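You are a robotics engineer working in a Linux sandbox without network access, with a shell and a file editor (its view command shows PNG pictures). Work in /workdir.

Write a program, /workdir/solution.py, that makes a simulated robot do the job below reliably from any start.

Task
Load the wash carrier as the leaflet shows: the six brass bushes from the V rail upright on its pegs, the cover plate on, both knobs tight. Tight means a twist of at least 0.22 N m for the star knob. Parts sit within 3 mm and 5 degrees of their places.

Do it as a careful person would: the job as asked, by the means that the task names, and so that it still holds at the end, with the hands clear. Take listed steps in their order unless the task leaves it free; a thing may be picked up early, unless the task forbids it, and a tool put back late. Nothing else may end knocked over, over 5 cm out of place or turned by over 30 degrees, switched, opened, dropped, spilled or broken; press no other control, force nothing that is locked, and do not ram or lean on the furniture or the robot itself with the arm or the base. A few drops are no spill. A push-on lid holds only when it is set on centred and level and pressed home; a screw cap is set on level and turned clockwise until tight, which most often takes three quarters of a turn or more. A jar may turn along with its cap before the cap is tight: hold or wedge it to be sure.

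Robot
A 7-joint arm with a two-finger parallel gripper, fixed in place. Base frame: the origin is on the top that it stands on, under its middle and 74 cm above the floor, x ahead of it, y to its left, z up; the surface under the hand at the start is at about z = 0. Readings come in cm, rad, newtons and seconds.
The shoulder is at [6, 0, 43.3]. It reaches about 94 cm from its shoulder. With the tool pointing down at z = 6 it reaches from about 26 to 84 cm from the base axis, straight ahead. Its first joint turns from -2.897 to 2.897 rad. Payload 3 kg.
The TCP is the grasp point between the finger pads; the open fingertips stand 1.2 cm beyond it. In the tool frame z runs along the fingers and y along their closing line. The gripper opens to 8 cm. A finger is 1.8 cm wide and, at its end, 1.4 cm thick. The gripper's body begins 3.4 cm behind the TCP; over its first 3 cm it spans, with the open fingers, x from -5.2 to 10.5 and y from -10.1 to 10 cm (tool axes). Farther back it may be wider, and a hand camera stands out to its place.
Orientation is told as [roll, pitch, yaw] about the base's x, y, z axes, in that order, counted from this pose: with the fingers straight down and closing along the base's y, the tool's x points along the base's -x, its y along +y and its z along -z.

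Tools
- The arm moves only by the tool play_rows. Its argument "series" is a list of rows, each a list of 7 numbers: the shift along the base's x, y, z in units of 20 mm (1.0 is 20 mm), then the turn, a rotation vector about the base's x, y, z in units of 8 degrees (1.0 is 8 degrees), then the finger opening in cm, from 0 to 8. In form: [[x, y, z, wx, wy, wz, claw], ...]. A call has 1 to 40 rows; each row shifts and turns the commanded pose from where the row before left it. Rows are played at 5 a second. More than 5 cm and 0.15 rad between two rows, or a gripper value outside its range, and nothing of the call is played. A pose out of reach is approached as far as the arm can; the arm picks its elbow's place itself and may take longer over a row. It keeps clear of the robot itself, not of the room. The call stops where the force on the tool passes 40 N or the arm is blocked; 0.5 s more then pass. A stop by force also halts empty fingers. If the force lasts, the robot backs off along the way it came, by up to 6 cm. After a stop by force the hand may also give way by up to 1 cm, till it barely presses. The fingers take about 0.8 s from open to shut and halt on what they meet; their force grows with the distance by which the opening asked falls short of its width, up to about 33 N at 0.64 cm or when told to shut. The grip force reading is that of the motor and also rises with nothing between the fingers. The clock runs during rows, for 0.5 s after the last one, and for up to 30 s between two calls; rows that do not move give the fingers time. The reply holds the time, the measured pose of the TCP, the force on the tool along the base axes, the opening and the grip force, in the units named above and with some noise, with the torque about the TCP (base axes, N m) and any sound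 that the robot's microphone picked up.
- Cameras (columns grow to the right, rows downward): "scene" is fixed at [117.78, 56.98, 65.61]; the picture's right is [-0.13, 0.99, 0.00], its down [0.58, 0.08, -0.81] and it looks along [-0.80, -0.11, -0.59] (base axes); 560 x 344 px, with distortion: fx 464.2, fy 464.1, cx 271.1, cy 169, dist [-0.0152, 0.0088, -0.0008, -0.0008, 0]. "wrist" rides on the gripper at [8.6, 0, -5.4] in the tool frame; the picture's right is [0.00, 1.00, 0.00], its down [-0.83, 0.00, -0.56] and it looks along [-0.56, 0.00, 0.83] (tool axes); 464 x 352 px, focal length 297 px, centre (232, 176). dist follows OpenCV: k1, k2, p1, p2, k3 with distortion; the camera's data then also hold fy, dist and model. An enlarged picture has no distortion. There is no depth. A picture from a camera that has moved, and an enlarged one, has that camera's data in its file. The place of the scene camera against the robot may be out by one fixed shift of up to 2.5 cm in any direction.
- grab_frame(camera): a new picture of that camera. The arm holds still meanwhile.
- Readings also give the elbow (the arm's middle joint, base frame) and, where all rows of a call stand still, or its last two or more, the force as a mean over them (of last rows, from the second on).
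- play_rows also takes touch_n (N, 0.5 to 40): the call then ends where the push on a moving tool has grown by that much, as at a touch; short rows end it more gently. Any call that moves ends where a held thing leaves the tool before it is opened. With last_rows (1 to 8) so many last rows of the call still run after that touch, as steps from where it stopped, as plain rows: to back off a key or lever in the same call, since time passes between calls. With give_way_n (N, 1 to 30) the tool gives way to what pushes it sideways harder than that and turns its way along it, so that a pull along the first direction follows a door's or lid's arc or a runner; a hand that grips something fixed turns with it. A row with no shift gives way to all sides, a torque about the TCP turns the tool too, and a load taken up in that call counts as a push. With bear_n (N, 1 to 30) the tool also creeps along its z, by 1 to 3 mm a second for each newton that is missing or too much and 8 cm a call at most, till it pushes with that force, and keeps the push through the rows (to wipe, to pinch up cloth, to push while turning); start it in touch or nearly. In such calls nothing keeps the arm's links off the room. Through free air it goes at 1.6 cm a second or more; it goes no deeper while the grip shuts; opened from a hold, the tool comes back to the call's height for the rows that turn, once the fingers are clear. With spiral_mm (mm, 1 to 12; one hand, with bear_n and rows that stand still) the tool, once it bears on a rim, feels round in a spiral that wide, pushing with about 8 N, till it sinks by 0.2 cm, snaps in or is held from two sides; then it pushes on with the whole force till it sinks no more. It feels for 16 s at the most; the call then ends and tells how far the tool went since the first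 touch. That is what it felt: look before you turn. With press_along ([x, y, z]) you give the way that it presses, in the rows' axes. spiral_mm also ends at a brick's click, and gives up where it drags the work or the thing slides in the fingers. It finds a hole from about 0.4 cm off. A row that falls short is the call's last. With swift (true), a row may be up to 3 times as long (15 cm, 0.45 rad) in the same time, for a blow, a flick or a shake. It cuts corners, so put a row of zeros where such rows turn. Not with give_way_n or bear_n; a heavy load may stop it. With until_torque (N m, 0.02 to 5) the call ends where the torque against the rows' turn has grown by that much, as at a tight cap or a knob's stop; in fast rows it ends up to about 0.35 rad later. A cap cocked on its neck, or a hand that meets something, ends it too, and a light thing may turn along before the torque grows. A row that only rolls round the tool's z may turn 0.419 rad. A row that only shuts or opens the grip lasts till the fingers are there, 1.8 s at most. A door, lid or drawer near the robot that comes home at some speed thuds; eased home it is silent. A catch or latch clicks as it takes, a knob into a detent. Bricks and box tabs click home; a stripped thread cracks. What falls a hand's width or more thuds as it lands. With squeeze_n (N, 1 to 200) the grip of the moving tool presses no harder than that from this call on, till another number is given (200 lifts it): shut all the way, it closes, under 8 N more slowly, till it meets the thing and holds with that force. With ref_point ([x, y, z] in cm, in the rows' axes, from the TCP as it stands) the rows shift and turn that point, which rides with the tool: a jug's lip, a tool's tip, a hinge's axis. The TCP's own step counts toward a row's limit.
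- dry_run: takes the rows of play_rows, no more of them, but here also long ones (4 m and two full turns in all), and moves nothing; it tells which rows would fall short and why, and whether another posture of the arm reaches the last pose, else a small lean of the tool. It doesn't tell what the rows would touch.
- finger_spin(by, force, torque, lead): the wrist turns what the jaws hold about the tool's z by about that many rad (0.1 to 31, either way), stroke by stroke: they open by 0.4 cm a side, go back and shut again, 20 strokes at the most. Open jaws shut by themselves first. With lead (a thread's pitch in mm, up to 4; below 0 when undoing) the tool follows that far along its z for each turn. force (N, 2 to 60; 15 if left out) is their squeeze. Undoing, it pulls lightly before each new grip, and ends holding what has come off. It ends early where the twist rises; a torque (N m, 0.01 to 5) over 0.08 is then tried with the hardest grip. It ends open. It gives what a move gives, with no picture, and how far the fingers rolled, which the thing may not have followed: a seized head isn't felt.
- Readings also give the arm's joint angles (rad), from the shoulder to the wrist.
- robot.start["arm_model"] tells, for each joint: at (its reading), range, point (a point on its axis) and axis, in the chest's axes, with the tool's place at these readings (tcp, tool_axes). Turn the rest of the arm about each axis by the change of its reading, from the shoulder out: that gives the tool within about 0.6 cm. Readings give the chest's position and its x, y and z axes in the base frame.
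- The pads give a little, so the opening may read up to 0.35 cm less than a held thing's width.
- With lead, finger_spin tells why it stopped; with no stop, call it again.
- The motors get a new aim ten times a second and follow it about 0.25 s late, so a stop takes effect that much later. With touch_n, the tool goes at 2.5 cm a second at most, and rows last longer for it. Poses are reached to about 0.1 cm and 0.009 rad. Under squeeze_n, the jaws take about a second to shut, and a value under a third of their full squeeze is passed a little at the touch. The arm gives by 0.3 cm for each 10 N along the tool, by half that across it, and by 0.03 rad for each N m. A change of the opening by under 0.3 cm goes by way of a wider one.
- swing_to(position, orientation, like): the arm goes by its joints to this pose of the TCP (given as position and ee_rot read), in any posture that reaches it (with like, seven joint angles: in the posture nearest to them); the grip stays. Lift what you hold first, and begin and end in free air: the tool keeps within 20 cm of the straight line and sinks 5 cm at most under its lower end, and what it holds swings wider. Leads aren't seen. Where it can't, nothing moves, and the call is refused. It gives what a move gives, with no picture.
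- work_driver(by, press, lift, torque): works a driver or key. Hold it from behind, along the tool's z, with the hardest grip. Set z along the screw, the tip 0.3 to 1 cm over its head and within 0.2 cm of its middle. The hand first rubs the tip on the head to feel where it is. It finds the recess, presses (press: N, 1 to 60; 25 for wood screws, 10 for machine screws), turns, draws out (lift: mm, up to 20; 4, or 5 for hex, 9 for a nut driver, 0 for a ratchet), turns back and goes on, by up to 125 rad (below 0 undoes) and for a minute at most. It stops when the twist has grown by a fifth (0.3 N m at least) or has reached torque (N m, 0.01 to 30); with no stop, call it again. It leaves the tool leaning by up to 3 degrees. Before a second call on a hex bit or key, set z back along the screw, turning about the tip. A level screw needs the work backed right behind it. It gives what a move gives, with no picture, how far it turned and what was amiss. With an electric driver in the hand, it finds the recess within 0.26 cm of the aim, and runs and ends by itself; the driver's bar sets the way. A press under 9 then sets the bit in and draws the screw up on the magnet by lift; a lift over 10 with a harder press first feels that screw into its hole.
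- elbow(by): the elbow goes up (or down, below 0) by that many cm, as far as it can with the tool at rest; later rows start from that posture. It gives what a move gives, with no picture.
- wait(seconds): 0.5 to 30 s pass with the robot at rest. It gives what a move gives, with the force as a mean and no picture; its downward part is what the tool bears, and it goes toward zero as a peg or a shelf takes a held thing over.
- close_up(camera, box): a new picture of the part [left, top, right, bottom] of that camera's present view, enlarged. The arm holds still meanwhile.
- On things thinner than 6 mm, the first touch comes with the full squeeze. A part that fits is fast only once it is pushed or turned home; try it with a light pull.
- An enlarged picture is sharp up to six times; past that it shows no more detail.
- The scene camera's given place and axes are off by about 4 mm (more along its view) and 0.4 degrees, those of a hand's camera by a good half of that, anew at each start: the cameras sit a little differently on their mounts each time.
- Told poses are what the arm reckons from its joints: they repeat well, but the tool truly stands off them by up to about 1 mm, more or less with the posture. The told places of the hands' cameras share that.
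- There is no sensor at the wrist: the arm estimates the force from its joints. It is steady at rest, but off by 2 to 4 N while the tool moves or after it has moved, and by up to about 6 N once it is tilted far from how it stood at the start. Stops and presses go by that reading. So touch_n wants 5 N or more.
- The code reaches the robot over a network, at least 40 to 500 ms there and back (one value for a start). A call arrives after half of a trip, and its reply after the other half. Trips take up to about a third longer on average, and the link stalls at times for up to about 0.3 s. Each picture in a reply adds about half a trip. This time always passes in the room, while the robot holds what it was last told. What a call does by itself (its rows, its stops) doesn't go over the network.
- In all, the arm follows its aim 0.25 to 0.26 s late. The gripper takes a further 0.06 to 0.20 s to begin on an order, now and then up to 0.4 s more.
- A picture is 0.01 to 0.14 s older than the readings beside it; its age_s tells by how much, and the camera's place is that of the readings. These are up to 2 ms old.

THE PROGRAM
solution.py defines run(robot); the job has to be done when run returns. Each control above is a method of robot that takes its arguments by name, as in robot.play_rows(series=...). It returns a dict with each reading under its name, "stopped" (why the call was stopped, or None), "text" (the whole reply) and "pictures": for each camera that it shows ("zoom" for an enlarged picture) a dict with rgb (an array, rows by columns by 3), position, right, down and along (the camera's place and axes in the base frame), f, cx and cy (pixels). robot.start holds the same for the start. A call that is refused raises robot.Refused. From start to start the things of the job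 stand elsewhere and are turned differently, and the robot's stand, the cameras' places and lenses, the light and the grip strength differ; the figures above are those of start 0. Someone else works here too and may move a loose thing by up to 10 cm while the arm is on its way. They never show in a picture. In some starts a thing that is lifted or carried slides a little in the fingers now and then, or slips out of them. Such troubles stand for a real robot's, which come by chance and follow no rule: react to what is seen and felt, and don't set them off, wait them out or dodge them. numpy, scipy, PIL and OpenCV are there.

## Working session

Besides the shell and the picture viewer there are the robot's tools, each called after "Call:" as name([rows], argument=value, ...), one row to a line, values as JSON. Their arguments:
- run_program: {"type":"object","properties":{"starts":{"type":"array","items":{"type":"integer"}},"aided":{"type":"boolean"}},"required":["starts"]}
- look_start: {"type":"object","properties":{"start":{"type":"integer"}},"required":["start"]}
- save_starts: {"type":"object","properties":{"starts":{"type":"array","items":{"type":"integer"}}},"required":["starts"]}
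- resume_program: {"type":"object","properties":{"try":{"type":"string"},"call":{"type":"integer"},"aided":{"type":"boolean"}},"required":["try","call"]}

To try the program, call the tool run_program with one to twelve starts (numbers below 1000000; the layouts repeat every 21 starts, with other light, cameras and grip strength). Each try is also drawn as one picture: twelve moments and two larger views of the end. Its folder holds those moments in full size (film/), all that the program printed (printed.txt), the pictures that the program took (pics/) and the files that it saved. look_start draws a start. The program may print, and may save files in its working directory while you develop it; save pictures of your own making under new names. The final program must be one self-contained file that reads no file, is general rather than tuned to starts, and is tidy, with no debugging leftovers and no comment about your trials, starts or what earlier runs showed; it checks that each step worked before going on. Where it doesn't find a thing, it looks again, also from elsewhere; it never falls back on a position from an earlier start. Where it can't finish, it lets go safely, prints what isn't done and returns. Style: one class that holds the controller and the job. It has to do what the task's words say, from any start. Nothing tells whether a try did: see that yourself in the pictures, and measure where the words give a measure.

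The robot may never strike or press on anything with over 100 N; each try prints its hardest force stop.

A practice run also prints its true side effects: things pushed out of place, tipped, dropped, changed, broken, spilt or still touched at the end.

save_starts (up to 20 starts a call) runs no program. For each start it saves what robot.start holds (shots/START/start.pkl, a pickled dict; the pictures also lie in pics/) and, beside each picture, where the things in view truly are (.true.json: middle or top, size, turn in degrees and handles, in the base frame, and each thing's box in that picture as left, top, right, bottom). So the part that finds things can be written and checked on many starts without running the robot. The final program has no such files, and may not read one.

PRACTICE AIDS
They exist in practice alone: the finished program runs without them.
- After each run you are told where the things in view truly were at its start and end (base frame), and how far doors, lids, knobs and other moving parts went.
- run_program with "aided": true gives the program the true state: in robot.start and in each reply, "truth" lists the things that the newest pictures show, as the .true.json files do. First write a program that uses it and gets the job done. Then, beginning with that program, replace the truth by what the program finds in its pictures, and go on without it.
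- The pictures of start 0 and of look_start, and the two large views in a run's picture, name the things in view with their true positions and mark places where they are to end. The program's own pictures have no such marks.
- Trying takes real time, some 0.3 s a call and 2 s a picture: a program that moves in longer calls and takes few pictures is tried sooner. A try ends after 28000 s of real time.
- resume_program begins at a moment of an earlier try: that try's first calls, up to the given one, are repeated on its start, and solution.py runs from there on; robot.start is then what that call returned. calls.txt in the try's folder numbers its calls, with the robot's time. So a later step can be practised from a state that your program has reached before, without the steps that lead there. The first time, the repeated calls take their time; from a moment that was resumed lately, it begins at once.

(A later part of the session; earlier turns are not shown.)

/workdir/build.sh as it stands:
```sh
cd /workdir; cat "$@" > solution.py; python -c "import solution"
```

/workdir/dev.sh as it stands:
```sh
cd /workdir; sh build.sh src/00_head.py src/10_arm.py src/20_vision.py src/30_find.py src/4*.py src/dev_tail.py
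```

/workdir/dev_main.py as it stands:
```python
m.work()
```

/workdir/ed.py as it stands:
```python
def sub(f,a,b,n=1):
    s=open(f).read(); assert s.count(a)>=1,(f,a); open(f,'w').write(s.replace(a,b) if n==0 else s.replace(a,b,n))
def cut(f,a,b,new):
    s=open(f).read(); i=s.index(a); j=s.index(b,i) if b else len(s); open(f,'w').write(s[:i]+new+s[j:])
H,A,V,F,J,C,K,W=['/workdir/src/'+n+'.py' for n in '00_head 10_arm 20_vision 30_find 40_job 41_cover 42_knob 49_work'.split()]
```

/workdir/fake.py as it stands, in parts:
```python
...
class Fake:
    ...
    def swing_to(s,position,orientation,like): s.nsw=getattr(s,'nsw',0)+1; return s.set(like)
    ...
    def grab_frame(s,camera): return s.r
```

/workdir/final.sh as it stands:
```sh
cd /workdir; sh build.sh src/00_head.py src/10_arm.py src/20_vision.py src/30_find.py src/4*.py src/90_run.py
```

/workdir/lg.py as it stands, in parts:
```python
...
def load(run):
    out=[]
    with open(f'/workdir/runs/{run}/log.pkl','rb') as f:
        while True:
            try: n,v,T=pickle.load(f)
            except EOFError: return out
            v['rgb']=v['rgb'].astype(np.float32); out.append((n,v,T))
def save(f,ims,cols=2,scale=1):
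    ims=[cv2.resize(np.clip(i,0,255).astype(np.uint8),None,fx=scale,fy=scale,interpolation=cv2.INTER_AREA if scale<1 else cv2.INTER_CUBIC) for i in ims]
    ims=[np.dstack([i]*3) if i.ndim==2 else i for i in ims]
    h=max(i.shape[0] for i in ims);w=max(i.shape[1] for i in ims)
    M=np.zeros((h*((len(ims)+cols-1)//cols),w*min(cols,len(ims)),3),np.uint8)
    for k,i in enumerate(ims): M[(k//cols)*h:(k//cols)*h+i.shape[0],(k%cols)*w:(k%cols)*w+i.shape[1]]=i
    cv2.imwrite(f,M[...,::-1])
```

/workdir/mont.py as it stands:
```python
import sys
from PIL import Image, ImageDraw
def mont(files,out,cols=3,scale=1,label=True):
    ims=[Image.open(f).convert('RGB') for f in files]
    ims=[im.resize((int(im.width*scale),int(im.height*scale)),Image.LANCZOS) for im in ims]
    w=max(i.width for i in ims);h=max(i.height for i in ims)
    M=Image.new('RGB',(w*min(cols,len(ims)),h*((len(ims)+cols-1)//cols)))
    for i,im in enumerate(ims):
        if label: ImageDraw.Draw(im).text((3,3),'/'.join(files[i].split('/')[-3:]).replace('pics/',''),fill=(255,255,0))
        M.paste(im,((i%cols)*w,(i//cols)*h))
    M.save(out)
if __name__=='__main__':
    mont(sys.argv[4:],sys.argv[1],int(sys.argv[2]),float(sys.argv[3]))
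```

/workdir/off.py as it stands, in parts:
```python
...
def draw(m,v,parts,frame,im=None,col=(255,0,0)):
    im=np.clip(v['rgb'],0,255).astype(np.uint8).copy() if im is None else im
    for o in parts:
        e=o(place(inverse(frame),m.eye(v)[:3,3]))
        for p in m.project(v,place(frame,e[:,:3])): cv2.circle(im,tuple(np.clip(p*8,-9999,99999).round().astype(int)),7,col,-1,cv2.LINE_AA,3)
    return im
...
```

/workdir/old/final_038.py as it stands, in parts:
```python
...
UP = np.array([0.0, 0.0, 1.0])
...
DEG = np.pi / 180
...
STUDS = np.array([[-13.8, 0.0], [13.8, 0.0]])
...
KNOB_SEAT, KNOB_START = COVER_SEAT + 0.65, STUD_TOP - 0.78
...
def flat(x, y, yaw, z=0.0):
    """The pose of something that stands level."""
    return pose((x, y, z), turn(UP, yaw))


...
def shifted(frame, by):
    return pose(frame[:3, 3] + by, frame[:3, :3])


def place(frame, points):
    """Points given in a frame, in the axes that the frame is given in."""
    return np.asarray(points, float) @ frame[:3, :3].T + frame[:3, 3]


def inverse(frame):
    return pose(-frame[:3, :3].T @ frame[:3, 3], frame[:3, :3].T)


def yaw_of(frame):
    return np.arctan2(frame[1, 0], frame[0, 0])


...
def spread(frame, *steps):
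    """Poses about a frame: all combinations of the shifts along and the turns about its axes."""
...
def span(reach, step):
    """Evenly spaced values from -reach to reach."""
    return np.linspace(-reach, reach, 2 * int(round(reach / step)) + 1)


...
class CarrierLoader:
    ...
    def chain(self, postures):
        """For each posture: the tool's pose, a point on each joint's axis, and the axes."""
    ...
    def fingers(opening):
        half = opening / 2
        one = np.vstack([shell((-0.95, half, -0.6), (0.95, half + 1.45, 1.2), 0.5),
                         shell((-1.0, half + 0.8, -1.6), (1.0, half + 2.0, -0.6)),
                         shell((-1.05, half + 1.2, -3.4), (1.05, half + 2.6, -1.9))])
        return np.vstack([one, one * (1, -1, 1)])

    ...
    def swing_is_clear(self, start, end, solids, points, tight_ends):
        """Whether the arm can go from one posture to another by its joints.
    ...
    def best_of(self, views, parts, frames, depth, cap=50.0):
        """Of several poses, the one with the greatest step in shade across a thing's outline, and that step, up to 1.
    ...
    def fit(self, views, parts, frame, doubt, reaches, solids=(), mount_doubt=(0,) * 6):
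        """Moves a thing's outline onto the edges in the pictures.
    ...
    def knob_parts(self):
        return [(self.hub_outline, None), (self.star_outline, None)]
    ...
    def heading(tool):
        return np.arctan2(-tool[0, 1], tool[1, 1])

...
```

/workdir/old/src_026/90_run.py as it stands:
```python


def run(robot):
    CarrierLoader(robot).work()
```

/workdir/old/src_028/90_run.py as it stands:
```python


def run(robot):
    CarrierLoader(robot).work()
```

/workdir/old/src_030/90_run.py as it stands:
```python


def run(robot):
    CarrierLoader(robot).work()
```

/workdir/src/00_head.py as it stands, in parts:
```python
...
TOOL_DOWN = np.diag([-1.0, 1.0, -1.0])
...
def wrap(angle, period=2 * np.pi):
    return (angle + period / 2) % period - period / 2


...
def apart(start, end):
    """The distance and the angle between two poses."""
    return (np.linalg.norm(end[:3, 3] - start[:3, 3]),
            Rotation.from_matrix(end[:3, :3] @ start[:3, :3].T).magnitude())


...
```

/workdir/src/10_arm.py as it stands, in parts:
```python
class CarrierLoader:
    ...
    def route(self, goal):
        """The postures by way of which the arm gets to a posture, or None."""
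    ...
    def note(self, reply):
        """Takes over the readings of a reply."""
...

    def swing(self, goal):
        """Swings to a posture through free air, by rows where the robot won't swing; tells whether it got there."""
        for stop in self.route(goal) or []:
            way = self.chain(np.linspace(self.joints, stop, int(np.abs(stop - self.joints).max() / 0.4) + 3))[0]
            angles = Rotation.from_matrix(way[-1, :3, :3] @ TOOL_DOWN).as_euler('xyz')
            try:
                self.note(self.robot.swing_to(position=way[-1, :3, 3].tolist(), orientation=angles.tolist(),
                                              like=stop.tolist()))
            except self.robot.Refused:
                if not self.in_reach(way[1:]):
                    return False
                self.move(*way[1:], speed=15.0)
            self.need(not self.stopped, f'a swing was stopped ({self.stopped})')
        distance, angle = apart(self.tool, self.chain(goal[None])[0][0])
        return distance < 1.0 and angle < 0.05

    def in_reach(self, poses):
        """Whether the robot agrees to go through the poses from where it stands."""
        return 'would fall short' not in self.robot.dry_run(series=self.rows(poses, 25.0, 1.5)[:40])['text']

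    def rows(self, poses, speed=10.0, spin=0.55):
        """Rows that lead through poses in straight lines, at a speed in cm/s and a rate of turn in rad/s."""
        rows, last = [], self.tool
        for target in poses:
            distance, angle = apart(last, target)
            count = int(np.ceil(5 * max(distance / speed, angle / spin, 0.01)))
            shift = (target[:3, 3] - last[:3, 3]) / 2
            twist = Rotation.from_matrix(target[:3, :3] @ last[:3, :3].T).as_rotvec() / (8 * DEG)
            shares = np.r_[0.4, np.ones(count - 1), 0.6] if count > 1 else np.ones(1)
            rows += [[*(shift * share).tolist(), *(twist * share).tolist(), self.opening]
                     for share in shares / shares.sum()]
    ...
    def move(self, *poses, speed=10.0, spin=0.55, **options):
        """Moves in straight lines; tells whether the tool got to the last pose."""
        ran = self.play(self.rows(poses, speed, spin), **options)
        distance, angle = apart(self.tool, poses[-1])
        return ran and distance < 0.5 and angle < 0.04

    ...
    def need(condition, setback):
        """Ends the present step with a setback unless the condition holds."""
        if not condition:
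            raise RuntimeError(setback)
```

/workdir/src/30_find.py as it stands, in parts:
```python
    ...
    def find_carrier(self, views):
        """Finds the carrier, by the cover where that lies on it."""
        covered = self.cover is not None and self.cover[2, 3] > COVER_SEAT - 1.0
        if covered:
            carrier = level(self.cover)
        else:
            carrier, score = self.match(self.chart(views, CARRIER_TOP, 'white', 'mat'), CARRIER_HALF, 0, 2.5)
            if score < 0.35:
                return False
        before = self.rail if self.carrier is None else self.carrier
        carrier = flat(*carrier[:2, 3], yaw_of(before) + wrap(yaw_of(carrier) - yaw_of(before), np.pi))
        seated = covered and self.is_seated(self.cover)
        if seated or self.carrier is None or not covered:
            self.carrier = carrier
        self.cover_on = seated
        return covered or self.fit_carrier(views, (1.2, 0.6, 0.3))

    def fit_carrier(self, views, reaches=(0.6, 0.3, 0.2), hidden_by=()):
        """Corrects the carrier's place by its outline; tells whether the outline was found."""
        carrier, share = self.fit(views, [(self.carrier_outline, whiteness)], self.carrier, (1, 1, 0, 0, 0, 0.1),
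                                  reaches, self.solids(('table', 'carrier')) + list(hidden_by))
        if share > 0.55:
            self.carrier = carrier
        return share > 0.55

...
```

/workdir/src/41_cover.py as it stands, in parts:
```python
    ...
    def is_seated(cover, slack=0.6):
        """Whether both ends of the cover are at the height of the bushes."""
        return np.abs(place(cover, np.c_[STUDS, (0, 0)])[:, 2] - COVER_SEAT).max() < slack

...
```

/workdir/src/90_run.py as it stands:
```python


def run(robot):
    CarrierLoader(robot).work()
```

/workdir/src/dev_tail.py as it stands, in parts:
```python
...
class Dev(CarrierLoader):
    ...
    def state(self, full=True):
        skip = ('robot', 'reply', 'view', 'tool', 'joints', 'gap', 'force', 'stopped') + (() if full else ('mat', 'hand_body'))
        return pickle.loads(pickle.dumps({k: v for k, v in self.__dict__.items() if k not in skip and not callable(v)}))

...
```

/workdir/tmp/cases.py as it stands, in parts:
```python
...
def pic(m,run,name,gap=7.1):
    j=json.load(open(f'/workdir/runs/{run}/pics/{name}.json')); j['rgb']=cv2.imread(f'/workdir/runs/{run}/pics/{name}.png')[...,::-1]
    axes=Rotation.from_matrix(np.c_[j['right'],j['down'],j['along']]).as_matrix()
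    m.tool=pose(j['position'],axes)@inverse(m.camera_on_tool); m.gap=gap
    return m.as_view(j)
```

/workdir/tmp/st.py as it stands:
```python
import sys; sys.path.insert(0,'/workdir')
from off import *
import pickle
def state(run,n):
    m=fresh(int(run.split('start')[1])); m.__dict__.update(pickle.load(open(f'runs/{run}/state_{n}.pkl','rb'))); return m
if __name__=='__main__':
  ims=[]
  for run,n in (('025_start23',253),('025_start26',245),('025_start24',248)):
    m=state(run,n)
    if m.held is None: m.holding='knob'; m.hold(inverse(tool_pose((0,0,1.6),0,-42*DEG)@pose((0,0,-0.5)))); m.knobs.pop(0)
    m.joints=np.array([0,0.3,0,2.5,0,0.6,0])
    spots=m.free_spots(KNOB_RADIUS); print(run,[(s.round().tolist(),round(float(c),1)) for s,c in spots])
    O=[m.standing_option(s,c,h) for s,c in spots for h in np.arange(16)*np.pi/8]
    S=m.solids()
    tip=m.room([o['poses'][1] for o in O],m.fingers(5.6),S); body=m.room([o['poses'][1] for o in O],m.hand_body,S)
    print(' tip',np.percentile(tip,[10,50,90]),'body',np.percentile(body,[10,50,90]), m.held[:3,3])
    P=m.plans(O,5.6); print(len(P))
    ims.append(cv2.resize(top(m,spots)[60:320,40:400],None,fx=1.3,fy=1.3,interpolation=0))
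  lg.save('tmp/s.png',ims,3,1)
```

View /workdir/runs/038_start93/film.png

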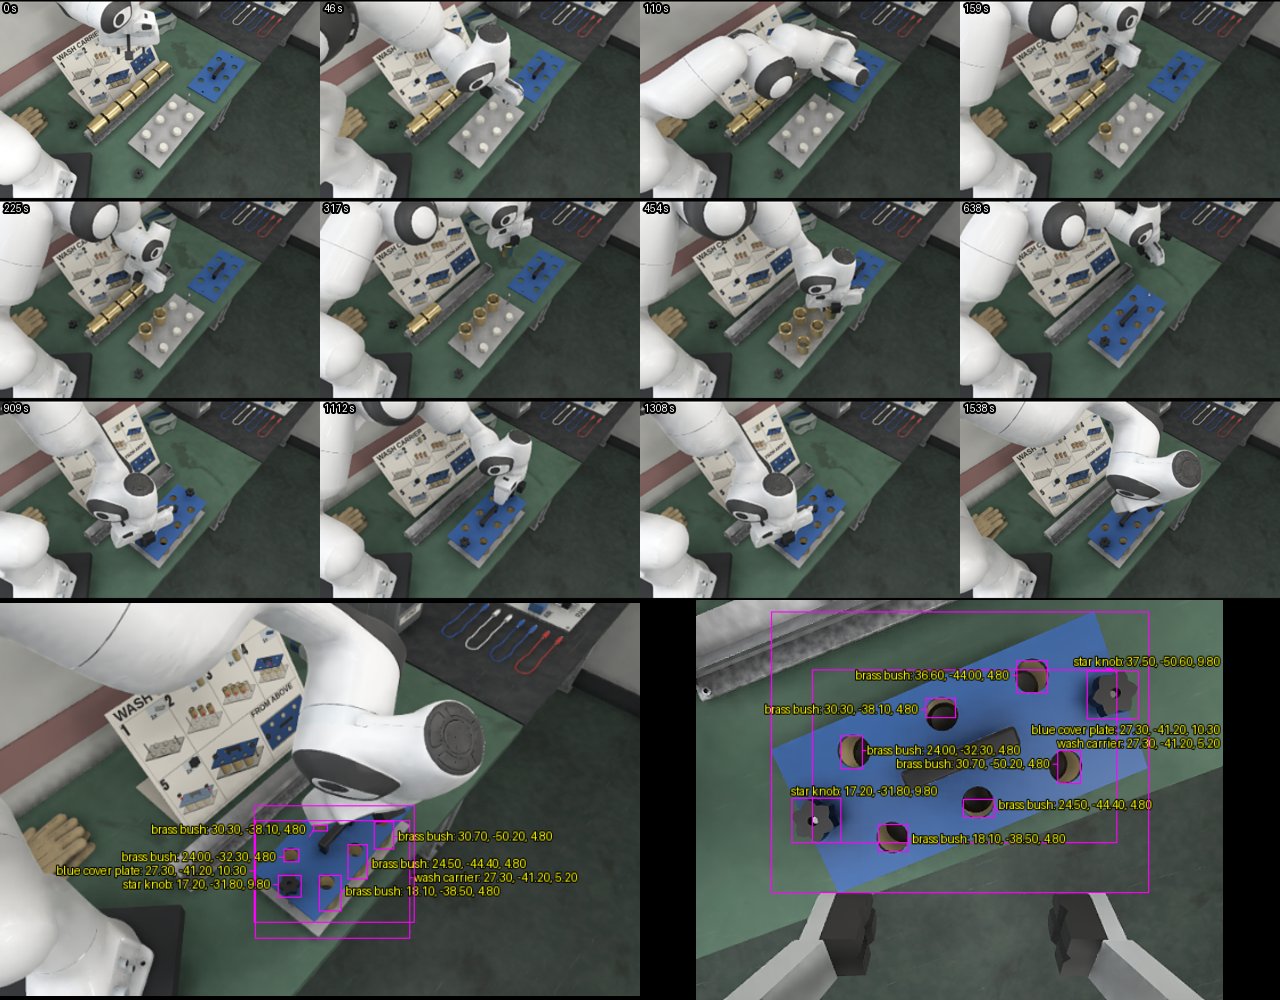

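```bash
cd /workdir && sh dev.sh && ls runs/038_start93/pics | grep png | sed -n '50,200p' | tr '\n' ' '
```

```text
260_wrist.png 262_wrist.png 263_zoom.png 269_zoom.png 275_zoom.png 284_zoom.png 286_wrist.png 287_zoom.png 294_zoom.png 308_zoom.png 309_wrist.png 320_wrist.png 322_wrist.png 325_wrist.png 327_wrist.png 328_zoom.png 333_zoom.png 339_zoom.png 347_zoom.png 351_zoom.png 357_wrist.png 359_wrist.png 362_wrist.png 366_zoom.png 372_wrist.png 374_wrist.png 376_wrist.png 380_zoom.png 390_zoom.png 399_zoom.png 405_wrist.png 407_wrist.png 409_wrist.png 413_zoom.png 420_wrist.png 422_wrist.png 424_wrist.png 428_zoom.png 432_zoom.png 442_zoom.png 452_zoom.png 455_zoom.png 463_zoom.png 473_zoom.png 477_zoom.png 485_zoom.png 492_wrist.png 494_wrist.png 496_wrist.png 500_zoom.png 504_zoom.png 507_zoom.png 515_zoom.png 520_zoom.png 528_zoom.png 537_zoom.png 545_zoom.png 553_zoom.png 557_zoom.png 566_zoom.png 570_zoom.png 578_zoom.png 586_zoom.png 588_wrist.png 
```

Call:
run_program(starts=[93], aided=true)

```text
start 93: the program ran to its end; ended at 1153 s after 381 calls; force stops 0; side effects: none; picture: runs/039_start93/film.png
truly, at the start (base frame, cm): wash carrier middle [27.3, -41.2, 5.2], turned -43.0 degrees; brass bush middle [27.6, -13.4, 5.9], turned 45.0 degrees; brass bush middle [33.0, -18.8, 5.9], turned 45.0 degrees; brass bush middle [38.3, -24.2, 5.9], turned 45.0 degrees; brass bush middle [43.7, -29.6, 5.9], turned 45.0 degrees; brass bush middle [49.1, -34.9, 5.9], turned 45.0 degrees; brass bush middle [54.4, -40.3, 5.9], turned 45.0 degrees; blue cover plate middle [54.9, -67.8, 2.2], turned 138.0 degrees; star knob middle [9.0, -28.9, 1.1], turned -171.0 degrees; star knob middle [30.8, -2.1, 1.1], turned -98.0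 degrees; leaflet middle [55.7, -18.9, 13.3], turned -45.0 degrees
truly, at the end (base frame, cm): wash carrier middle [27.3, -41.2, 5.2], turned -43.0 degrees; brass bush middle [30.8, -50.2, 4.8], turned 2.0 degrees; brass bush middle [24.4, -44.4, 4.8], turned 2.0 degrees; brass bush middle [18.2, -38.5, 4.8], turned 47.0 degrees; brass bush middle [36.6, -43.9, 4.8], turned 92.0 degrees; brass bush middle [30.3, -38.1, 4.8], turned 2.0 degrees; brass bush middle [24.0, -32.2, 4.8], turned 2.0 degrees; blue cover plate middle [27.3, -41.3, 10.3], turned 137.0 degrees; star knob middle [37.5, -50.6, 9.8], turned 113.0 degrees; star knob middle [17.2, -31.8, 9.8], turned 163.0 degrees
Done: the bushes stand on their pegs, the cover is on and both knobs are tight.
```

```bash
cd /workdir && cmp solution.py old/final_038.py; ls old | tr '\n' ' '; cat > tmp/p93.py <<'EOF'
import json,glob,numpy as np,sys
from scipy.spatial.transform import Rotation as R
np.set_printoptions(precision=1,suppress=True)
for f in sorted(glob.glob('runs/038_start93/pics/*.json')):
    n=f.split('/')[-1]
    if 250<=int(n[:3])<=350 and 'true' not in n:
        j=json.load(open(f)); print(n,np.array(j['position']),np.array(j['along'])*10,round(j['f']))
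EOF
python tmp/p93.py; grep -n "^==" runs/039_start93/log.txt | tail -22
```

```text
solution.py old/final_038.py differ: byte 107301, line 1944
dev1 final_031.py final_034.py final_036.py final_038.py src_025 src_026 src_028 src_030 src_v1 250_wrist.json [ 30.2 -43.7  27.5] [ -0.  -0. -10.] 297
254_wrist.json [ 30.3 -43.9  22. ] [ -0.1   0.  -10. ] 297
256_wrist.json [ 30.4 -43.9  21.4] [ -0.1   0.1 -10. ] 297
260_wrist.json [ 27.4 -41.2  39.1] [-0.9  0.8 -9.9] 297
262_wrist.json [  9.  -29.1  25.5] [-0.8 -0.8 -9.9] 297
263_zoom.json [  9.  -29.1  25.5] [-0.8 -0.8 -9.9] 949
269_zoom.json [ 11.3 -28.5  14.8] [ -0.7  -0.1 -10. ] 720
275_zoom.json [ 20.5 -28.4  25.3] [ -0.5  -0.5 -10. ] 590
284_zoom.json [ 25.  -28.2  21.9] [-5.1 -2.3 -8.3] 816
286_wrist.json [31.  -2.  25.5] [-0.  -1.2 -9.9] 297
287_zoom.json [31.  -2.  25.5] [-0.  -1.2 -9.9] 949
294_zoom.json [32.2 -9.  10.3] [-0.9  4.3 -9. ] 591
308_zoom.json [ 61.  -60.2  17.1] [-1.7  4.1 -8.9] 580
309_wrist.json [ 61.  -60.2  17.1] [-1.7  4.1 -8.9] 297
320_wrist.json [ 27.6 -20.2  58.1] [ 0.9  0.8 -9.9] 297
322_wrist.json [ 57.1 -50.   58. ] [ 0.9  0.8 -9.9] 297
325_wrist.json [ 27.1 -41.1  39.2] [ 0.9  0.8 -9.9] 297
327_wrist.json [ 58.  -53.   25.5] [-0.   1.2 -9.9] 297
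328_zoom.json [ 58.  -53.   25.5] [-0.   1.2 -9.9] 949
333_zoom.json [ 58.6 -61.8  11.4] [-0.4  5.6 -8.3] 696
339_zoom.json [ 34.3 -58.6  21.5] [ 2.   5.3 -8.3] 577
347_zoom.json [ 34.3 -58.6  21.8] [ 2.   5.3 -8.2] 816
47:== 20 park_knobs ()
50:== 20 load_bush (0,)
94:== 49 load_bush (1,)
139:== 79 load_bush (2,)
182:== 107 load_bush (3,)
233:== 138 load_bush (4,)
284:== 169 load_bush (5,)
327:== 197 park_knobs ()
330:== 197 put_cover_on ()
351:== 201 fetch_cover 
360:== 210 seat_cover ()
387:== 220 put_knob_on (0,)
404:== 233 start_knob (0,)
424:== 245 put_knob_on (1,)
439:== 256 start_knob (1,)
458:== 267 tighten_knobs ()
459:== 267 run_down (0,)
486:== 287 run_down (1,)
513:== 307 tighten (1,)
550:== 335 tighten (0,)
577:== 355 tighten (1,)
594:== 367 tighten (0,)
```

```bash
cd /workdir && python mont.py tmp/s.png 4 0.8 runs/038_start93/pics/{275_zoom,284_zoom,286_wrist,287_zoom,294_zoom,308_zoom,309_wrist,347_zoom,351_zoom,366_zoom,380_zoom,399_zoom}.png
```

```text
(no output)
```

View /workdir/tmp/s.png

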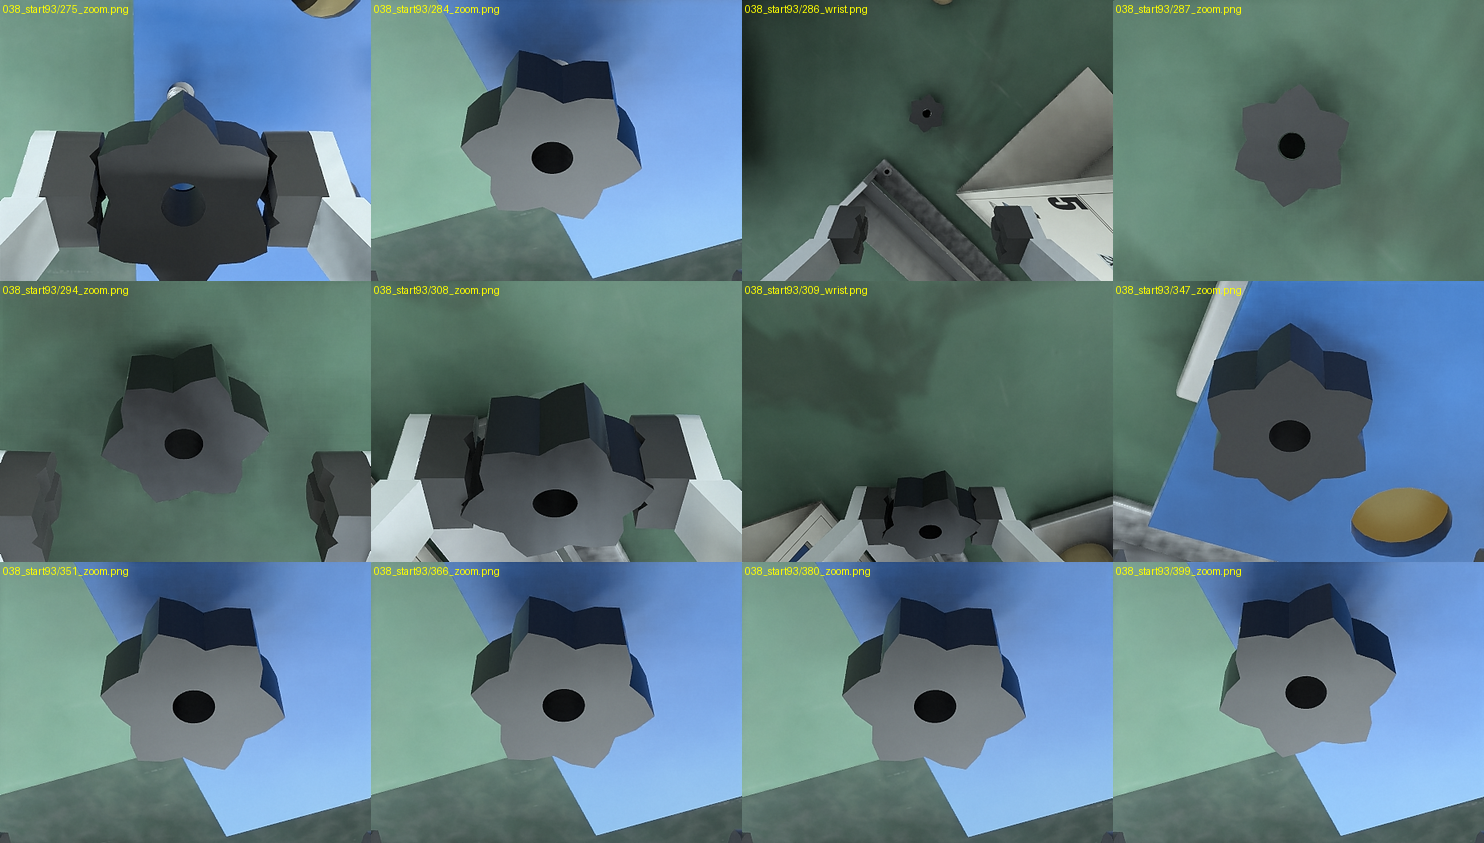

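```bash
cd /workdir && cat > solution.py <<'EOF'
import cv2
def run(robot):
    s = robot.start
    for k in ('time', 'position', 'ee_rot', 'joint angles', 'elbow', 'wrist_force', 'moment', 'finger_gap', 'stopped'):
        print(k, s.get(k))
    print(s['text'][-400:])
    for c in ('scene', 'wrist'):
        cv2.imwrite(c + '.png', robot.grab_frame(camera=c)['pictures'][c]['rgb'][..., ::-1])
EOF
sed -n 424,445p runs/039_start93/log.txt | cut -c1-230
```

```text
== 245 put_knob_on (1,)
    plans look_from 32 30 0.2s cost 0.5 room 6.9 [-1.56  0.16 -0.12  2.68  0.47  0.74  0.26]
246 574s swing look_from<locate_knob  p [12.73, -38.47, 21.42] r [  -6.02   13.41 -146.16] f [1.7, 0.5, -0.5] gap 5.59 0.1 
247 576s swing look_from<locate_knob  p [5.45, -32.63, 16.63] r [   0.    27.5 -135.1] f [2.8, -2.6, 0.7] gap 5.59 0.1 
    fit recognise_knob 1.00 [  8.97 -28.9    0.01] 8.91 by [-0.03 -0.05  0.01]
    fit recognise_knob 0.86 [  8.95 -28.56   0.18] -50.74 by [ 0.38 -1.2  -0.53]
    fit recognise_knob 0.25 [ 10.78 -28.21   1.18] -85.83 by [ 0.02 -0.06 -0.62]
    fit recognise_knob 0.69 [  8.97 -28.9    2.99] -171.09 by [-0.03 -0.05  0.79]
    plans knob_plans 1000 60 7.7s cost 1.6 room 1.5 [-1.63  0.23 -0.17  2.76  1.    0.63  0.23]
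250 590s swing pick_knob<put_knob_on  p [2.33, -29.89, 13.46] r [  -0.17   30.19 -171.2 ] f [2.6, -0.4, 0.8] gap 5.59 0.1 
252 594s play_ pick_knob<put_knob_on {'touch_n': 20} p [6.7, -29.36, 5.74] r [   0.17   29.62 -170.8 ] f [1.6, -0.4, 0.9] gap 5.59 0.1 
    fit recognise_knob 0.97 [  8.9  -28.93   0.17] 8.97 by [ 0.08 -0.03  0.17]
254 598s play_ pick_knob<put_knob_on {'touch_n': 13.0} p [8.91, -28.91, 1.71] r [  -0.23   30.19 -171.37] f [1.1, -0.3, 2.0] gap 5.59 0.0 
255 599s play_ grip<take  p [8.9, -28.9, 1.71] r [  -0.23   30.19 -171.49] f [1.2, 0.0, 1.8] gap 3.43 23.9 
256 603s play_ pick_knob<put_knob_on  p [2.26, -29.91, 13.45] r [   0.46   30.14 -170.74] f [0.4, 0.2, 0.1] gap 3.43 24.3 
== 256 start_knob (1,)
    plans start_knob 16 16 0.1s cost 0.3 room 1.6 [-1.04  0.56 -0.01  2.07  1.12  0.53  1.06]
257 605s swing start_knob<method  p [37.43, -50.71, 16.21] r [   0.     30.19 -178.02] f [-0.7, 0.3, 0.2] gap 3.43 24.2 
    fit <genexpr> 0.91 [ 37.44 -50.77  14.68] -177.69 by [ 0.04 -0.06  0.18]
    fit <genexpr> 0.95 [ 37.44 -50.77  14.68] -177.67 by [ 0.04 -0.06  0.18]
    fit <genexpr> 0.93 [ 37.44 -50.77  14.69] -177.69 by [ 0.04 -0.06  0.19]
    fit <genexpr> 0.91 [ 37.44 -50.77  14.68] -177.64 by [ 0.08 -0.06  0.17]
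```

Call:
resume_program(try="038_start93", call=259)

```text
start 93: the program ran to its end; ended at 615 s after 2 calls; force stops 1, the hardest at 40 N; side effects: wc knob1 is still touched; wc cover is still touched; picture: runs/040_start93/film.png
truly, at the start (base frame, cm): wash carrier middle [27.3, -41.2, 5.2], turned -43.0 degrees; brass bush middle [27.6, -13.4, 5.9], turned 45.0 degrees; brass bush middle [33.0, -18.8, 5.9], turned 45.0 degrees; brass bush middle [38.3, -24.2, 5.9], turned 45.0 degrees; brass bush middle [43.7, -29.6, 5.9], turned 45.0 degrees; brass bush middle [49.1, -34.9, 5.9], turned 45.0 degrees; brass bush middle [54.4, -40.3, 5.9], turned 45.0 degrees; blue cover plate middle [54.9, -67.8, 2.2], turned 138.0 degrees; star knob middle [9.0, -28.9, 1.1], turned -171.0 degrees; star knob middle [30.8, -2.1, 1.1], turned -98.0 degrees; leaflet middle [55.7, -18.9, 13.3], turned -45.0 degrees
truly, at the end (base frame, cm): wash carrier middle [27.3, -41.2, 5.2], turned -43.0 degrees; brass bush middle [30.8, -50.2, 4.8], turned 2.0 degrees; brass bush middle [24.3, -44.3, 4.8], turned 2.0 degrees; brass bush middle [18.1, -38.5, 4.8], turned 47.0 degrees; brass bush middle [36.5, -43.8, 4.8], turned 92.0 degrees; brass bush middle [30.3, -38.1, 4.8], turned 2.0 degrees; brass bush middle [24.0, -32.3, 4.8], turned 2.0 degrees; blue cover plate middle [27.4, -41.3, 10.3], turned 137.0 degrees; star knob middle [17.2, -31.8, 10.6], turned -134.0 degrees; star knob middle [33.8, -44.0, 11.0], turned -144.0 degrees; leaflet middle [55.7, -18.9, 13.3], turned -45.0 degrees
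time 614.1
position [33.91, -43.71, 11.1]
ee_rot [-0.143, 0.183, 1.087]
joint angles [-0.168, 0.752, -0.63, 2.255, 1.339, 0.262, -3.032]
elbow [31.3, -9.2, 61.81]
wrist_force [2.4, 3.1, 2.4]
moment [-0.15, 0.35, -0.06]
finger_gap 3.35
stopped the force on the tool passed its limit at 40 N (the readings are from after the stop); the commanded pose is now the measured one
 3.35
grip_force: 24.2
joint angles: [-0.168, 0.752, -0.63, 2.255, 1.339, 0.262, -3.032]
elbow: [31.3, -9.2, 61.81]
chest position: [-0.02, -0.01, 43.29]
chest axes: [[1.0, -0.0001, 0.0], [0.0001, 1.0, 0.0], [0.0, 0.0, 1.0]]
stops so far: 1, the hardest at 40 N
stopped: the force on the tool passed its limit at 40 N (the readings are from after the stop); the commanded pose is now the measured one
```

Call:
resume_program(try="038_start93", call=258)

```text
start 93: the program ran to its end; ended at 613 s after 2 calls; force stops 0; side effects: wc knob1 is still touched; picture: runs/041_start93/film.png
truly, at the start (base frame, cm): wash carrier middle [27.3, -41.2, 5.2], turned -43.0 degrees; brass bush middle [27.6, -13.4, 5.9], turned 45.0 degrees; brass bush middle [33.0, -18.8, 5.9], turned 45.0 degrees; brass bush middle [38.3, -24.2, 5.9], turned 45.0 degrees; brass bush middle [43.7, -29.6, 5.9], turned 45.0 degrees; brass bush middle [49.1, -34.9, 5.9], turned 45.0 degrees; brass bush middle [54.4, -40.3, 5.9], turned 45.0 degrees; blue cover plate middle [54.9, -67.8, 2.2], turned 138.0 degrees; star knob middle [9.0, -28.9, 1.1], turned -171.0 degrees; star knob middle [30.8, -2.1, 1.1], turned -98.0 degrees; leaflet middle [55.7, -18.9, 13.3], turned -45.0 degrees
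truly, at the end (base frame, cm): wash carrier middle [27.3, -41.2, 5.2], turned -43.0 degrees; brass bush middle [30.8, -50.2, 4.8], turned 2.0 degrees; brass bush middle [24.3, -44.3, 4.8], turned 2.0 degrees; brass bush middle [18.1, -38.5, 4.8], turned 47.0 degrees; brass bush middle [36.5, -43.8, 4.8], turned 92.0 degrees; brass bush middle [30.3, -38.1, 4.8], turned 2.0 degrees; brass bush middle [24.0, -32.3, 4.8], turned 2.0 degrees; blue cover plate middle [27.3, -41.2, 10.3], turned 137.0 degrees; star knob middle [17.2, -31.8, 10.6], turned -134.0 degrees; star knob middle [32.2, -40.9, 16.3], turned -163.0 degrees; leaflet middle [55.7, -18.9, 13.3], turned -45.0 degrees
time 611.6
position [32.36, -40.67, 16.76]
ee_rot [-0.309, 0.244, 0.58]
joint angles [0.529, 1.176, -1.187, 2.429, 1.702, 0.648, -2.525]
elbow [36.1, 8.7, 52.61]
wrist_force [1.0, -0.2, -0.7]
moment [0.21, 0.19, -0.14]
finger_gap 3.41
stopped None
: [32.36, -40.67, 16.76]
ee_rot: [-0.309, 0.244, 0.58]
wrist_force: [1.0, -0.2, -0.7]
moment: [0.21, 0.19, -0.14]
finger_gap: 3.41
grip_force: 24.2
joint angles: [0.529, 1.176, -1.187, 2.429, 1.702, 0.648, -2.525]
elbow: [36.1, 8.7, 52.61]
joints allow a turn about the tool's z of: [4.538, -1.047]
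chest position: [-0.02, -0.01, 43.29]
chest axes: [[1.0, 0.0, 0.0], [0.0, 1.0, 0.0], [0.0, 0.0, 1.0]]
```

Call:
resume_program(try="038_start93", call=256)

```text
start 93: the program ran to its end; ended at 608 s after 2 calls; force stops 0; side effects: wc knob1 is still touched; picture: runs/042_start93/film.png
truly, at the start (base frame, cm): wash carrier middle [27.3, -41.2, 5.2], turned -43.0 degrees; brass bush middle [27.6, -13.4, 5.9], turned 45.0 degrees; brass bush middle [33.0, -18.8, 5.9], turned 45.0 degrees; brass bush middle [38.3, -24.2, 5.9], turned 45.0 degrees; brass bush middle [43.7, -29.6, 5.9], turned 45.0 degrees; brass bush middle [49.1, -34.9, 5.9], turned 45.0 degrees; brass bush middle [54.4, -40.3, 5.9], turned 45.0 degrees; blue cover plate middle [54.9, -67.8, 2.2], turned 138.0 degrees; star knob middle [9.0, -28.9, 1.1], turned -171.0 degrees; star knob middle [30.8, -2.1, 1.1], turned -98.0 degrees; leaflet middle [55.7, -18.9, 13.3], turned -45.0 degrees
truly, at the end (base frame, cm): wash carrier middle [27.3, -41.2, 5.2], turned -43.0 degrees; brass bush middle [30.8, -50.2, 4.8], turned 2.0 degrees; brass bush middle [24.3, -44.3, 4.8], turned 2.0 degrees; brass bush middle [18.1, -38.5, 4.8], turned 47.0 degrees; brass bush middle [36.5, -43.8, 4.8], turned 92.0 degrees; brass bush middle [30.3, -38.1, 4.8], turned 2.0 degrees; brass bush middle [24.0, -32.3, 4.8], turned 2.0 degrees; blue cover plate middle [27.3, -41.2, 10.3], turned 137.0 degrees; star knob middle [17.2, -31.8, 10.6], turned -134.0 degrees; star knob middle [28.9, -9.5, 11.1], turned -103.0 degrees; leaflet middle [55.7, -18.9, 13.3], turned -45.0 degrees; work gloves middle [28.5, 19.7, 1.3], turned -37.0 degrees
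time 606.9
position [28.84, -9.55, 11.64]
ee_rot [-0.22, -0.271, 1.691]
joint angles [1.03, 0.686, -1.169, 2.936, 1.861, 0.96, -3.55]
elbow [24.1, 15.4, 65.71]
wrist_force [0.8, 0.4, -0.5]
moment [0.04, 0.01, -0.06]
finger_gap 3.41
stopped None
time: 606.9
position: [28.84, -9.55, 11.64]
ee_rot: [-0.22, -0.271, 1.691]
wrist_force: [0.8, 0.4, -0.5]
moment: [0.04, 0.01, -0.06]
finger_gap: 3.41
grip_force: 24.2
joint angles: [1.03, 0.686, -1.169, 2.936, 1.861, 0.96, -3.55]
elbow: [24.1, 15.4, 65.71]
chest position: [-0.02, -0.01, 43.29]
chest axes: [[1.0, -0.0001, 0.0], [0.0001, 1.0, 0.0], [0.0, 0.0, 1.0]]
```

```bash
cd /workdir && sh final.sh && cmp solution.py old/final_038.py && cat > tmp/r93.py <<'EOF'
import sys; sys.path.insert(0,'/workdir/tmp')
from cases import *
m=state('039_start93',256)
m.knobs_on=[0]
j256=np.array([1.03,0.686,-1.169,2.936,1.861,0.96,-3.55]); j258=np.array([0.529,1.176,-1.187,2.429,1.702,0.648,-2.525]); j259=np.array([-0.168,0.752,-0.63,2.255,1.339,0.262,-3.032])
print('tool at 258/259', m.chain(np.array([j258,j259]))[0][:,:3,3])
solids=m.solids(); pts=np.vstack([m.hand_body[::3], m.fingers(0)[::3], m.load])
for k in (1.0,1.5,2.0,2.5):
    end=j258+k*(j259-j258)
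    print(k, m.chain(end[None])[0][0,:3,3], m.swing_is_clear(j258,end,solids,pts,(True,True)))
m=state('039_start93',267); run='038_start93'
ims=[]
for n in ('284','351','366','380','390','399','413','428','477'):
    v=pic(m,run,n+'_zoom',5.6)
    for stud in (0,1):
        if np.linalg.norm(place(m.carrier,(*STUDS[stud],0))[:2]-m.tool[:2,3])<2: break
    if n=='284': axis=flat(*STUDS[0],m.heading(m.tool)-yaw_of(m.carrier)); shifts=(span(0.48,0.06),span(0.48,0.06),[0])
    else: axis=m.stud_axes[stud]; shifts=([0], span(0.3, 0.06), span(0.72, 0.06) - 0.4)
    knob=shifted(m.carrier@axis,UP*KNOB_START)
    parts, doubt = m.knob_parts(), [0.5 * np.ptp(values) for values in shifts] + [0, 0, 0.2]
    k0,sc=m.best_of([v], parts, spread(knob, *shifts, [0], [0], np.arange(-6, 6) * 5 * DEG), 0.1, 30)
    k,share=m.fit([v], parts, k0, doubt, (0.15, 0.08))
    if n=='284': m.stud_axes[0]=flat(*place(inverse(m.carrier),k[:3,3])[:2],yaw_of(axis))
    print(n,stud,xyw(k),round(sc,2),round(share,2))
    ims.append(draw(m,v,[m.hub_outline,m.star_outline],k))
lg.save('tmp/s.png',ims,3,1)
EOF
python tmp/r93.py
```

```text
tool at 258/259 [[ 32.39 -40.65  16.73]
 [ 33.85 -43.66  11.04]]
1.0 [ 33.85 -43.66  11.04] False
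1.5 [ 38.26 -50.92  19.93] False
2.0 [ 38.49 -59.95  37.57] False
2.5 [ 33.32 -64.15  61.22] False
284 0 [  17.17  -31.84    9.52 -133.57] 0.96 0.98
351 0 [  17.17  -31.84    9.53 -133.58] 0.98 0.99
366 0 [  17.17  -31.83    9.52 -133.59] 0.98 0.99
380 0 [  17.17  -31.84    9.54 -133.56] 0.97 0.98
390 0 [  17.18  -31.85    9.27 -152.09] 0.98 0.95
399 0 [  17.17  -31.84    9.12 -171.06] 0.99 0.97
413 0 [  17.17  -31.85    9.1  -171.03] 0.99 0.97
428 0 [  17.17  -31.84    9.12 -171.05] 0.99 0.97
477 0 [  17.17  -31.84    9.12 -171.05] 0.99 0.97
```

View /workdir/tmp/s.png

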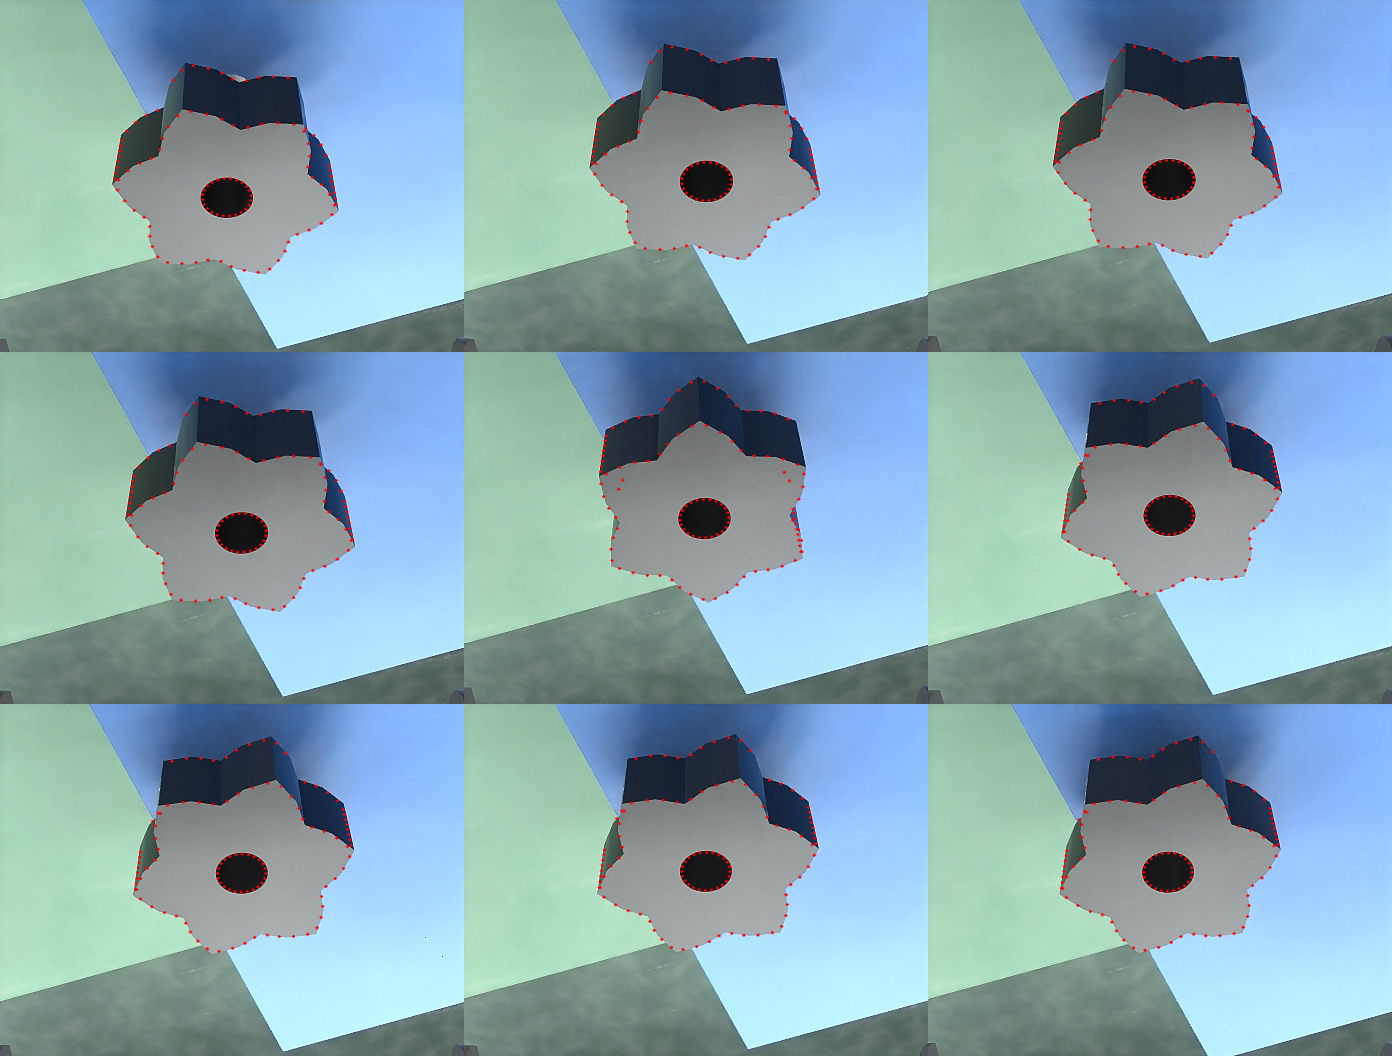

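```bash
cd /workdir && cat > tmp/r93b.py <<'EOF'
import sys; sys.path.insert(0,'/workdir/tmp')
from cases import *
m=state('039_start93',267); run='038_start93'
for n,ok in (('284','noted'),('351','rejected'),('366','rejected'),('380','ok'),('390','ok'),('399','rejected'),('413','rejected'),('428','ok'),('477','?')):
    v=pic(m,run,n+'_zoom',5.6)
    d=np.array([17.17,-31.84,0])-m.tool[:3,3]
    print(n,ok,'hand over',m.tool[:2,3],'knob off along tool x,y',(d@m.tool[:3,:3])[:2])
EOF
python tmp/r93b.py; grep -n "self.carrier = \|stud_axes" src/*.py
```

```text
284 noted hand over [ 17.25 -31.83] knob off along tool x,y [-0.14  0.01]
351 rejected hand over [ 16.88 -31.74] knob off along tool x,y [0.27 0.19]
366 rejected hand over [ 16.84 -31.73] knob off along tool x,y [0.22 0.21]
380 ok hand over [ 16.84 -31.78] knob off along tool x,y [0.25 0.21]
390 ok hand over [ 16.82 -31.79] knob off along tool x,y [0.28 0.15]
399 rejected hand over [ 16.85 -31.8 ] knob off along tool x,y [0.26 0.15]
413 rejected hand over [ 16.88 -31.73] knob off along tool x,y [0.2  0.17]
428 ok hand over [ 16.89 -31.79] knob off along tool x,y [0.29 0.11]
477 ? hand over [ 16.85 -31.78] knob off along tool x,y [0.25 0.16]
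src/10_arm.py:13:        self.rail = self.carrier = self.cover = self.leaflet = None
src/10_arm.py:16:        self.filled, self.knobs_on, self.stud_axes, self.good_places = [], [], {}, []
src/30_find.py:124:            self.carrier = carrier
src/30_find.py:133:            self.carrier = carrier
src/30_find.py:148:        self.carrier = carrier
src/41_cover.py:162:        self.carrier = flat(*cover[:2, 3], yaw_of(self.carrier) + wrap(yaw_of(cover) - yaw_of(self.carrier), np.pi))
src/42_knob.py:186:        self.stud_axes[stud] = flat(*place(inverse(self.carrier), knob[:3, 3])[:2], yaw_of(axis))
src/42_knob.py:191:        return self.look_at_knob([self.stud_axes[stud]], ([0], span(0.3, 0.06), span(0.72, 0.06) - 0.4))[1]
```

```bash
cd /workdir && cat > tmp/e43.py <<'EOF'
from ed import *
cut(A,'    def swing(self, goal):','    def in_reach(self, poses):','''    def swing(self, goal):
        """Takes the arm to a posture through free air; tells whether the tool got there.

        Where the arm comes to stand in another posture than was meant, the rest of the route is planned anew.
        """
        stops = self.route(goal)
        for _ in range(8):
            if not stops or not self.swing_straight(stops[0]):
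                break
            astray = np.abs(self.joints - stops.pop(0)).max() > 0.06
            if stops and astray:
                stops = self.route(goal)
        distance, angle = apart(self.tool, self.chain(goal[None])[0][0])
        return distance < 1.0 and angle < 0.05

    def swing_straight(self, stop):
        """Swings to a posture, or goes the same way by rows; tells whether the robot agreed to one of the two."""
        way = self.chain(np.linspace(self.joints, stop, int(np.abs(stop - self.joints).max() / 0.4) + 3))[0]
        angles = Rotation.from_matrix(way[-1, :3, :3] @ TOOL_DOWN).as_euler('xyz')
        try:
            self.note(self.robot.swing_to(position=way[-1, :3, 3].tolist(), orientation=angles.tolist(),
                                          like=stop.tolist()))
        except self.robot.Refused:
            if not self.in_reach(way[1:]):
                return False
            self.move(*way[1:], speed=15.0)
        self.need(not self.stopped, f'a swing was stopped ({self.stopped})')
        return True

''')
sub(F,'''        before = self.rail if self.carrier is None else self.carrier
        carrier = flat(*carrier[:2, 3], yaw_of(before) + wrap(yaw_of(carrier) - yaw_of(before), np.pi))
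        seated = covered and self.is_seated(self.cover)
        if seated or self.carrier is None or not covered:
            self.carrier = carrier
        self.cover_on = seated
        return covered or self.fit_carrier(views, (1.2, 0.6, 0.3))
''','''        self.cover_on = covered and self.is_seated(self.cover)
        if self.cover_on or self.carrier is None or not covered:
            self.note_carrier(carrier)
        return covered or self.fit_carrier(views, (1.2, 0.6, 0.3))

    def note_carrier(self, seen):
        """Takes over the carrier's place; once a knob has shown it more exactly, only if the carrier has been moved."""
        before = self.rail if self.carrier is None else self.carrier
        carrier = flat(*seen[:2, 3], yaw_of(before) + wrap(yaw_of(seen) - yaw_of(before), np.pi))
        distance, angle = apart(before, carrier)
        if not self.stud_axes or distance > 1.0 or angle > 3 * DEG:
            self.carrier = carrier
''')
sub(C,'''        self.carrier = flat(*cover[:2, 3], yaw_of(self.carrier) + wrap(yaw_of(cover) - yaw_of(self.carrier), np.pi))
''','''        self.note_carrier(cover)
''')
EOF
cp -r src old/src_038 && PYTHONPATH=. python tmp/e43.py && sh final.sh && awk 'length>120{print FILENAME": "FNR}' solution.py; grep -h REFUSED runs/03[2-9]_*/log.txt | cut -d' ' -f2- | sed 's/[0-9.]\+/N/g' | cut -c1-220 | sort | uniq -c | sort -rn | head; grep -c "swing" runs/039_start93/log.txt; grep -c REFUSED runs/03[3-9]_*/log.txt | tr '\n' ' '
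```

```text
     26 swing_to REFUSED it found no way there; nothing moved
75
runs/033_start41/log.txt:0 runs/033_start42/log.txt:0 runs/033_start45/log.txt:0 runs/033_start53/log.txt:0 runs/033_start54/log.txt:0 runs/033_start55/log.txt:0 runs/033_start56/log.txt:0 runs/033_start57/log.txt:1 runs/033_start58/log.txt:11 runs/033_start59/log.txt:0 runs/033_start60/log.txt:1 runs/033_start61/log.txt:4 runs/035_start0/log.txt:0 runs/035_start1/log.txt:3 runs/035_start6/log.txt:0 runs/035_start66/log.txt:0 runs/035_start68/log.txt:0 runs/035_start70/log.txt:3 runs/037_start1/log.txt:0 runs/037_start14/log.txt:0 runs/037_start62/log.txt:0 runs/037_start75/log.txt:0 runs/037_start9/log.txt:2 runs/039_start93/log.txt:1 
```

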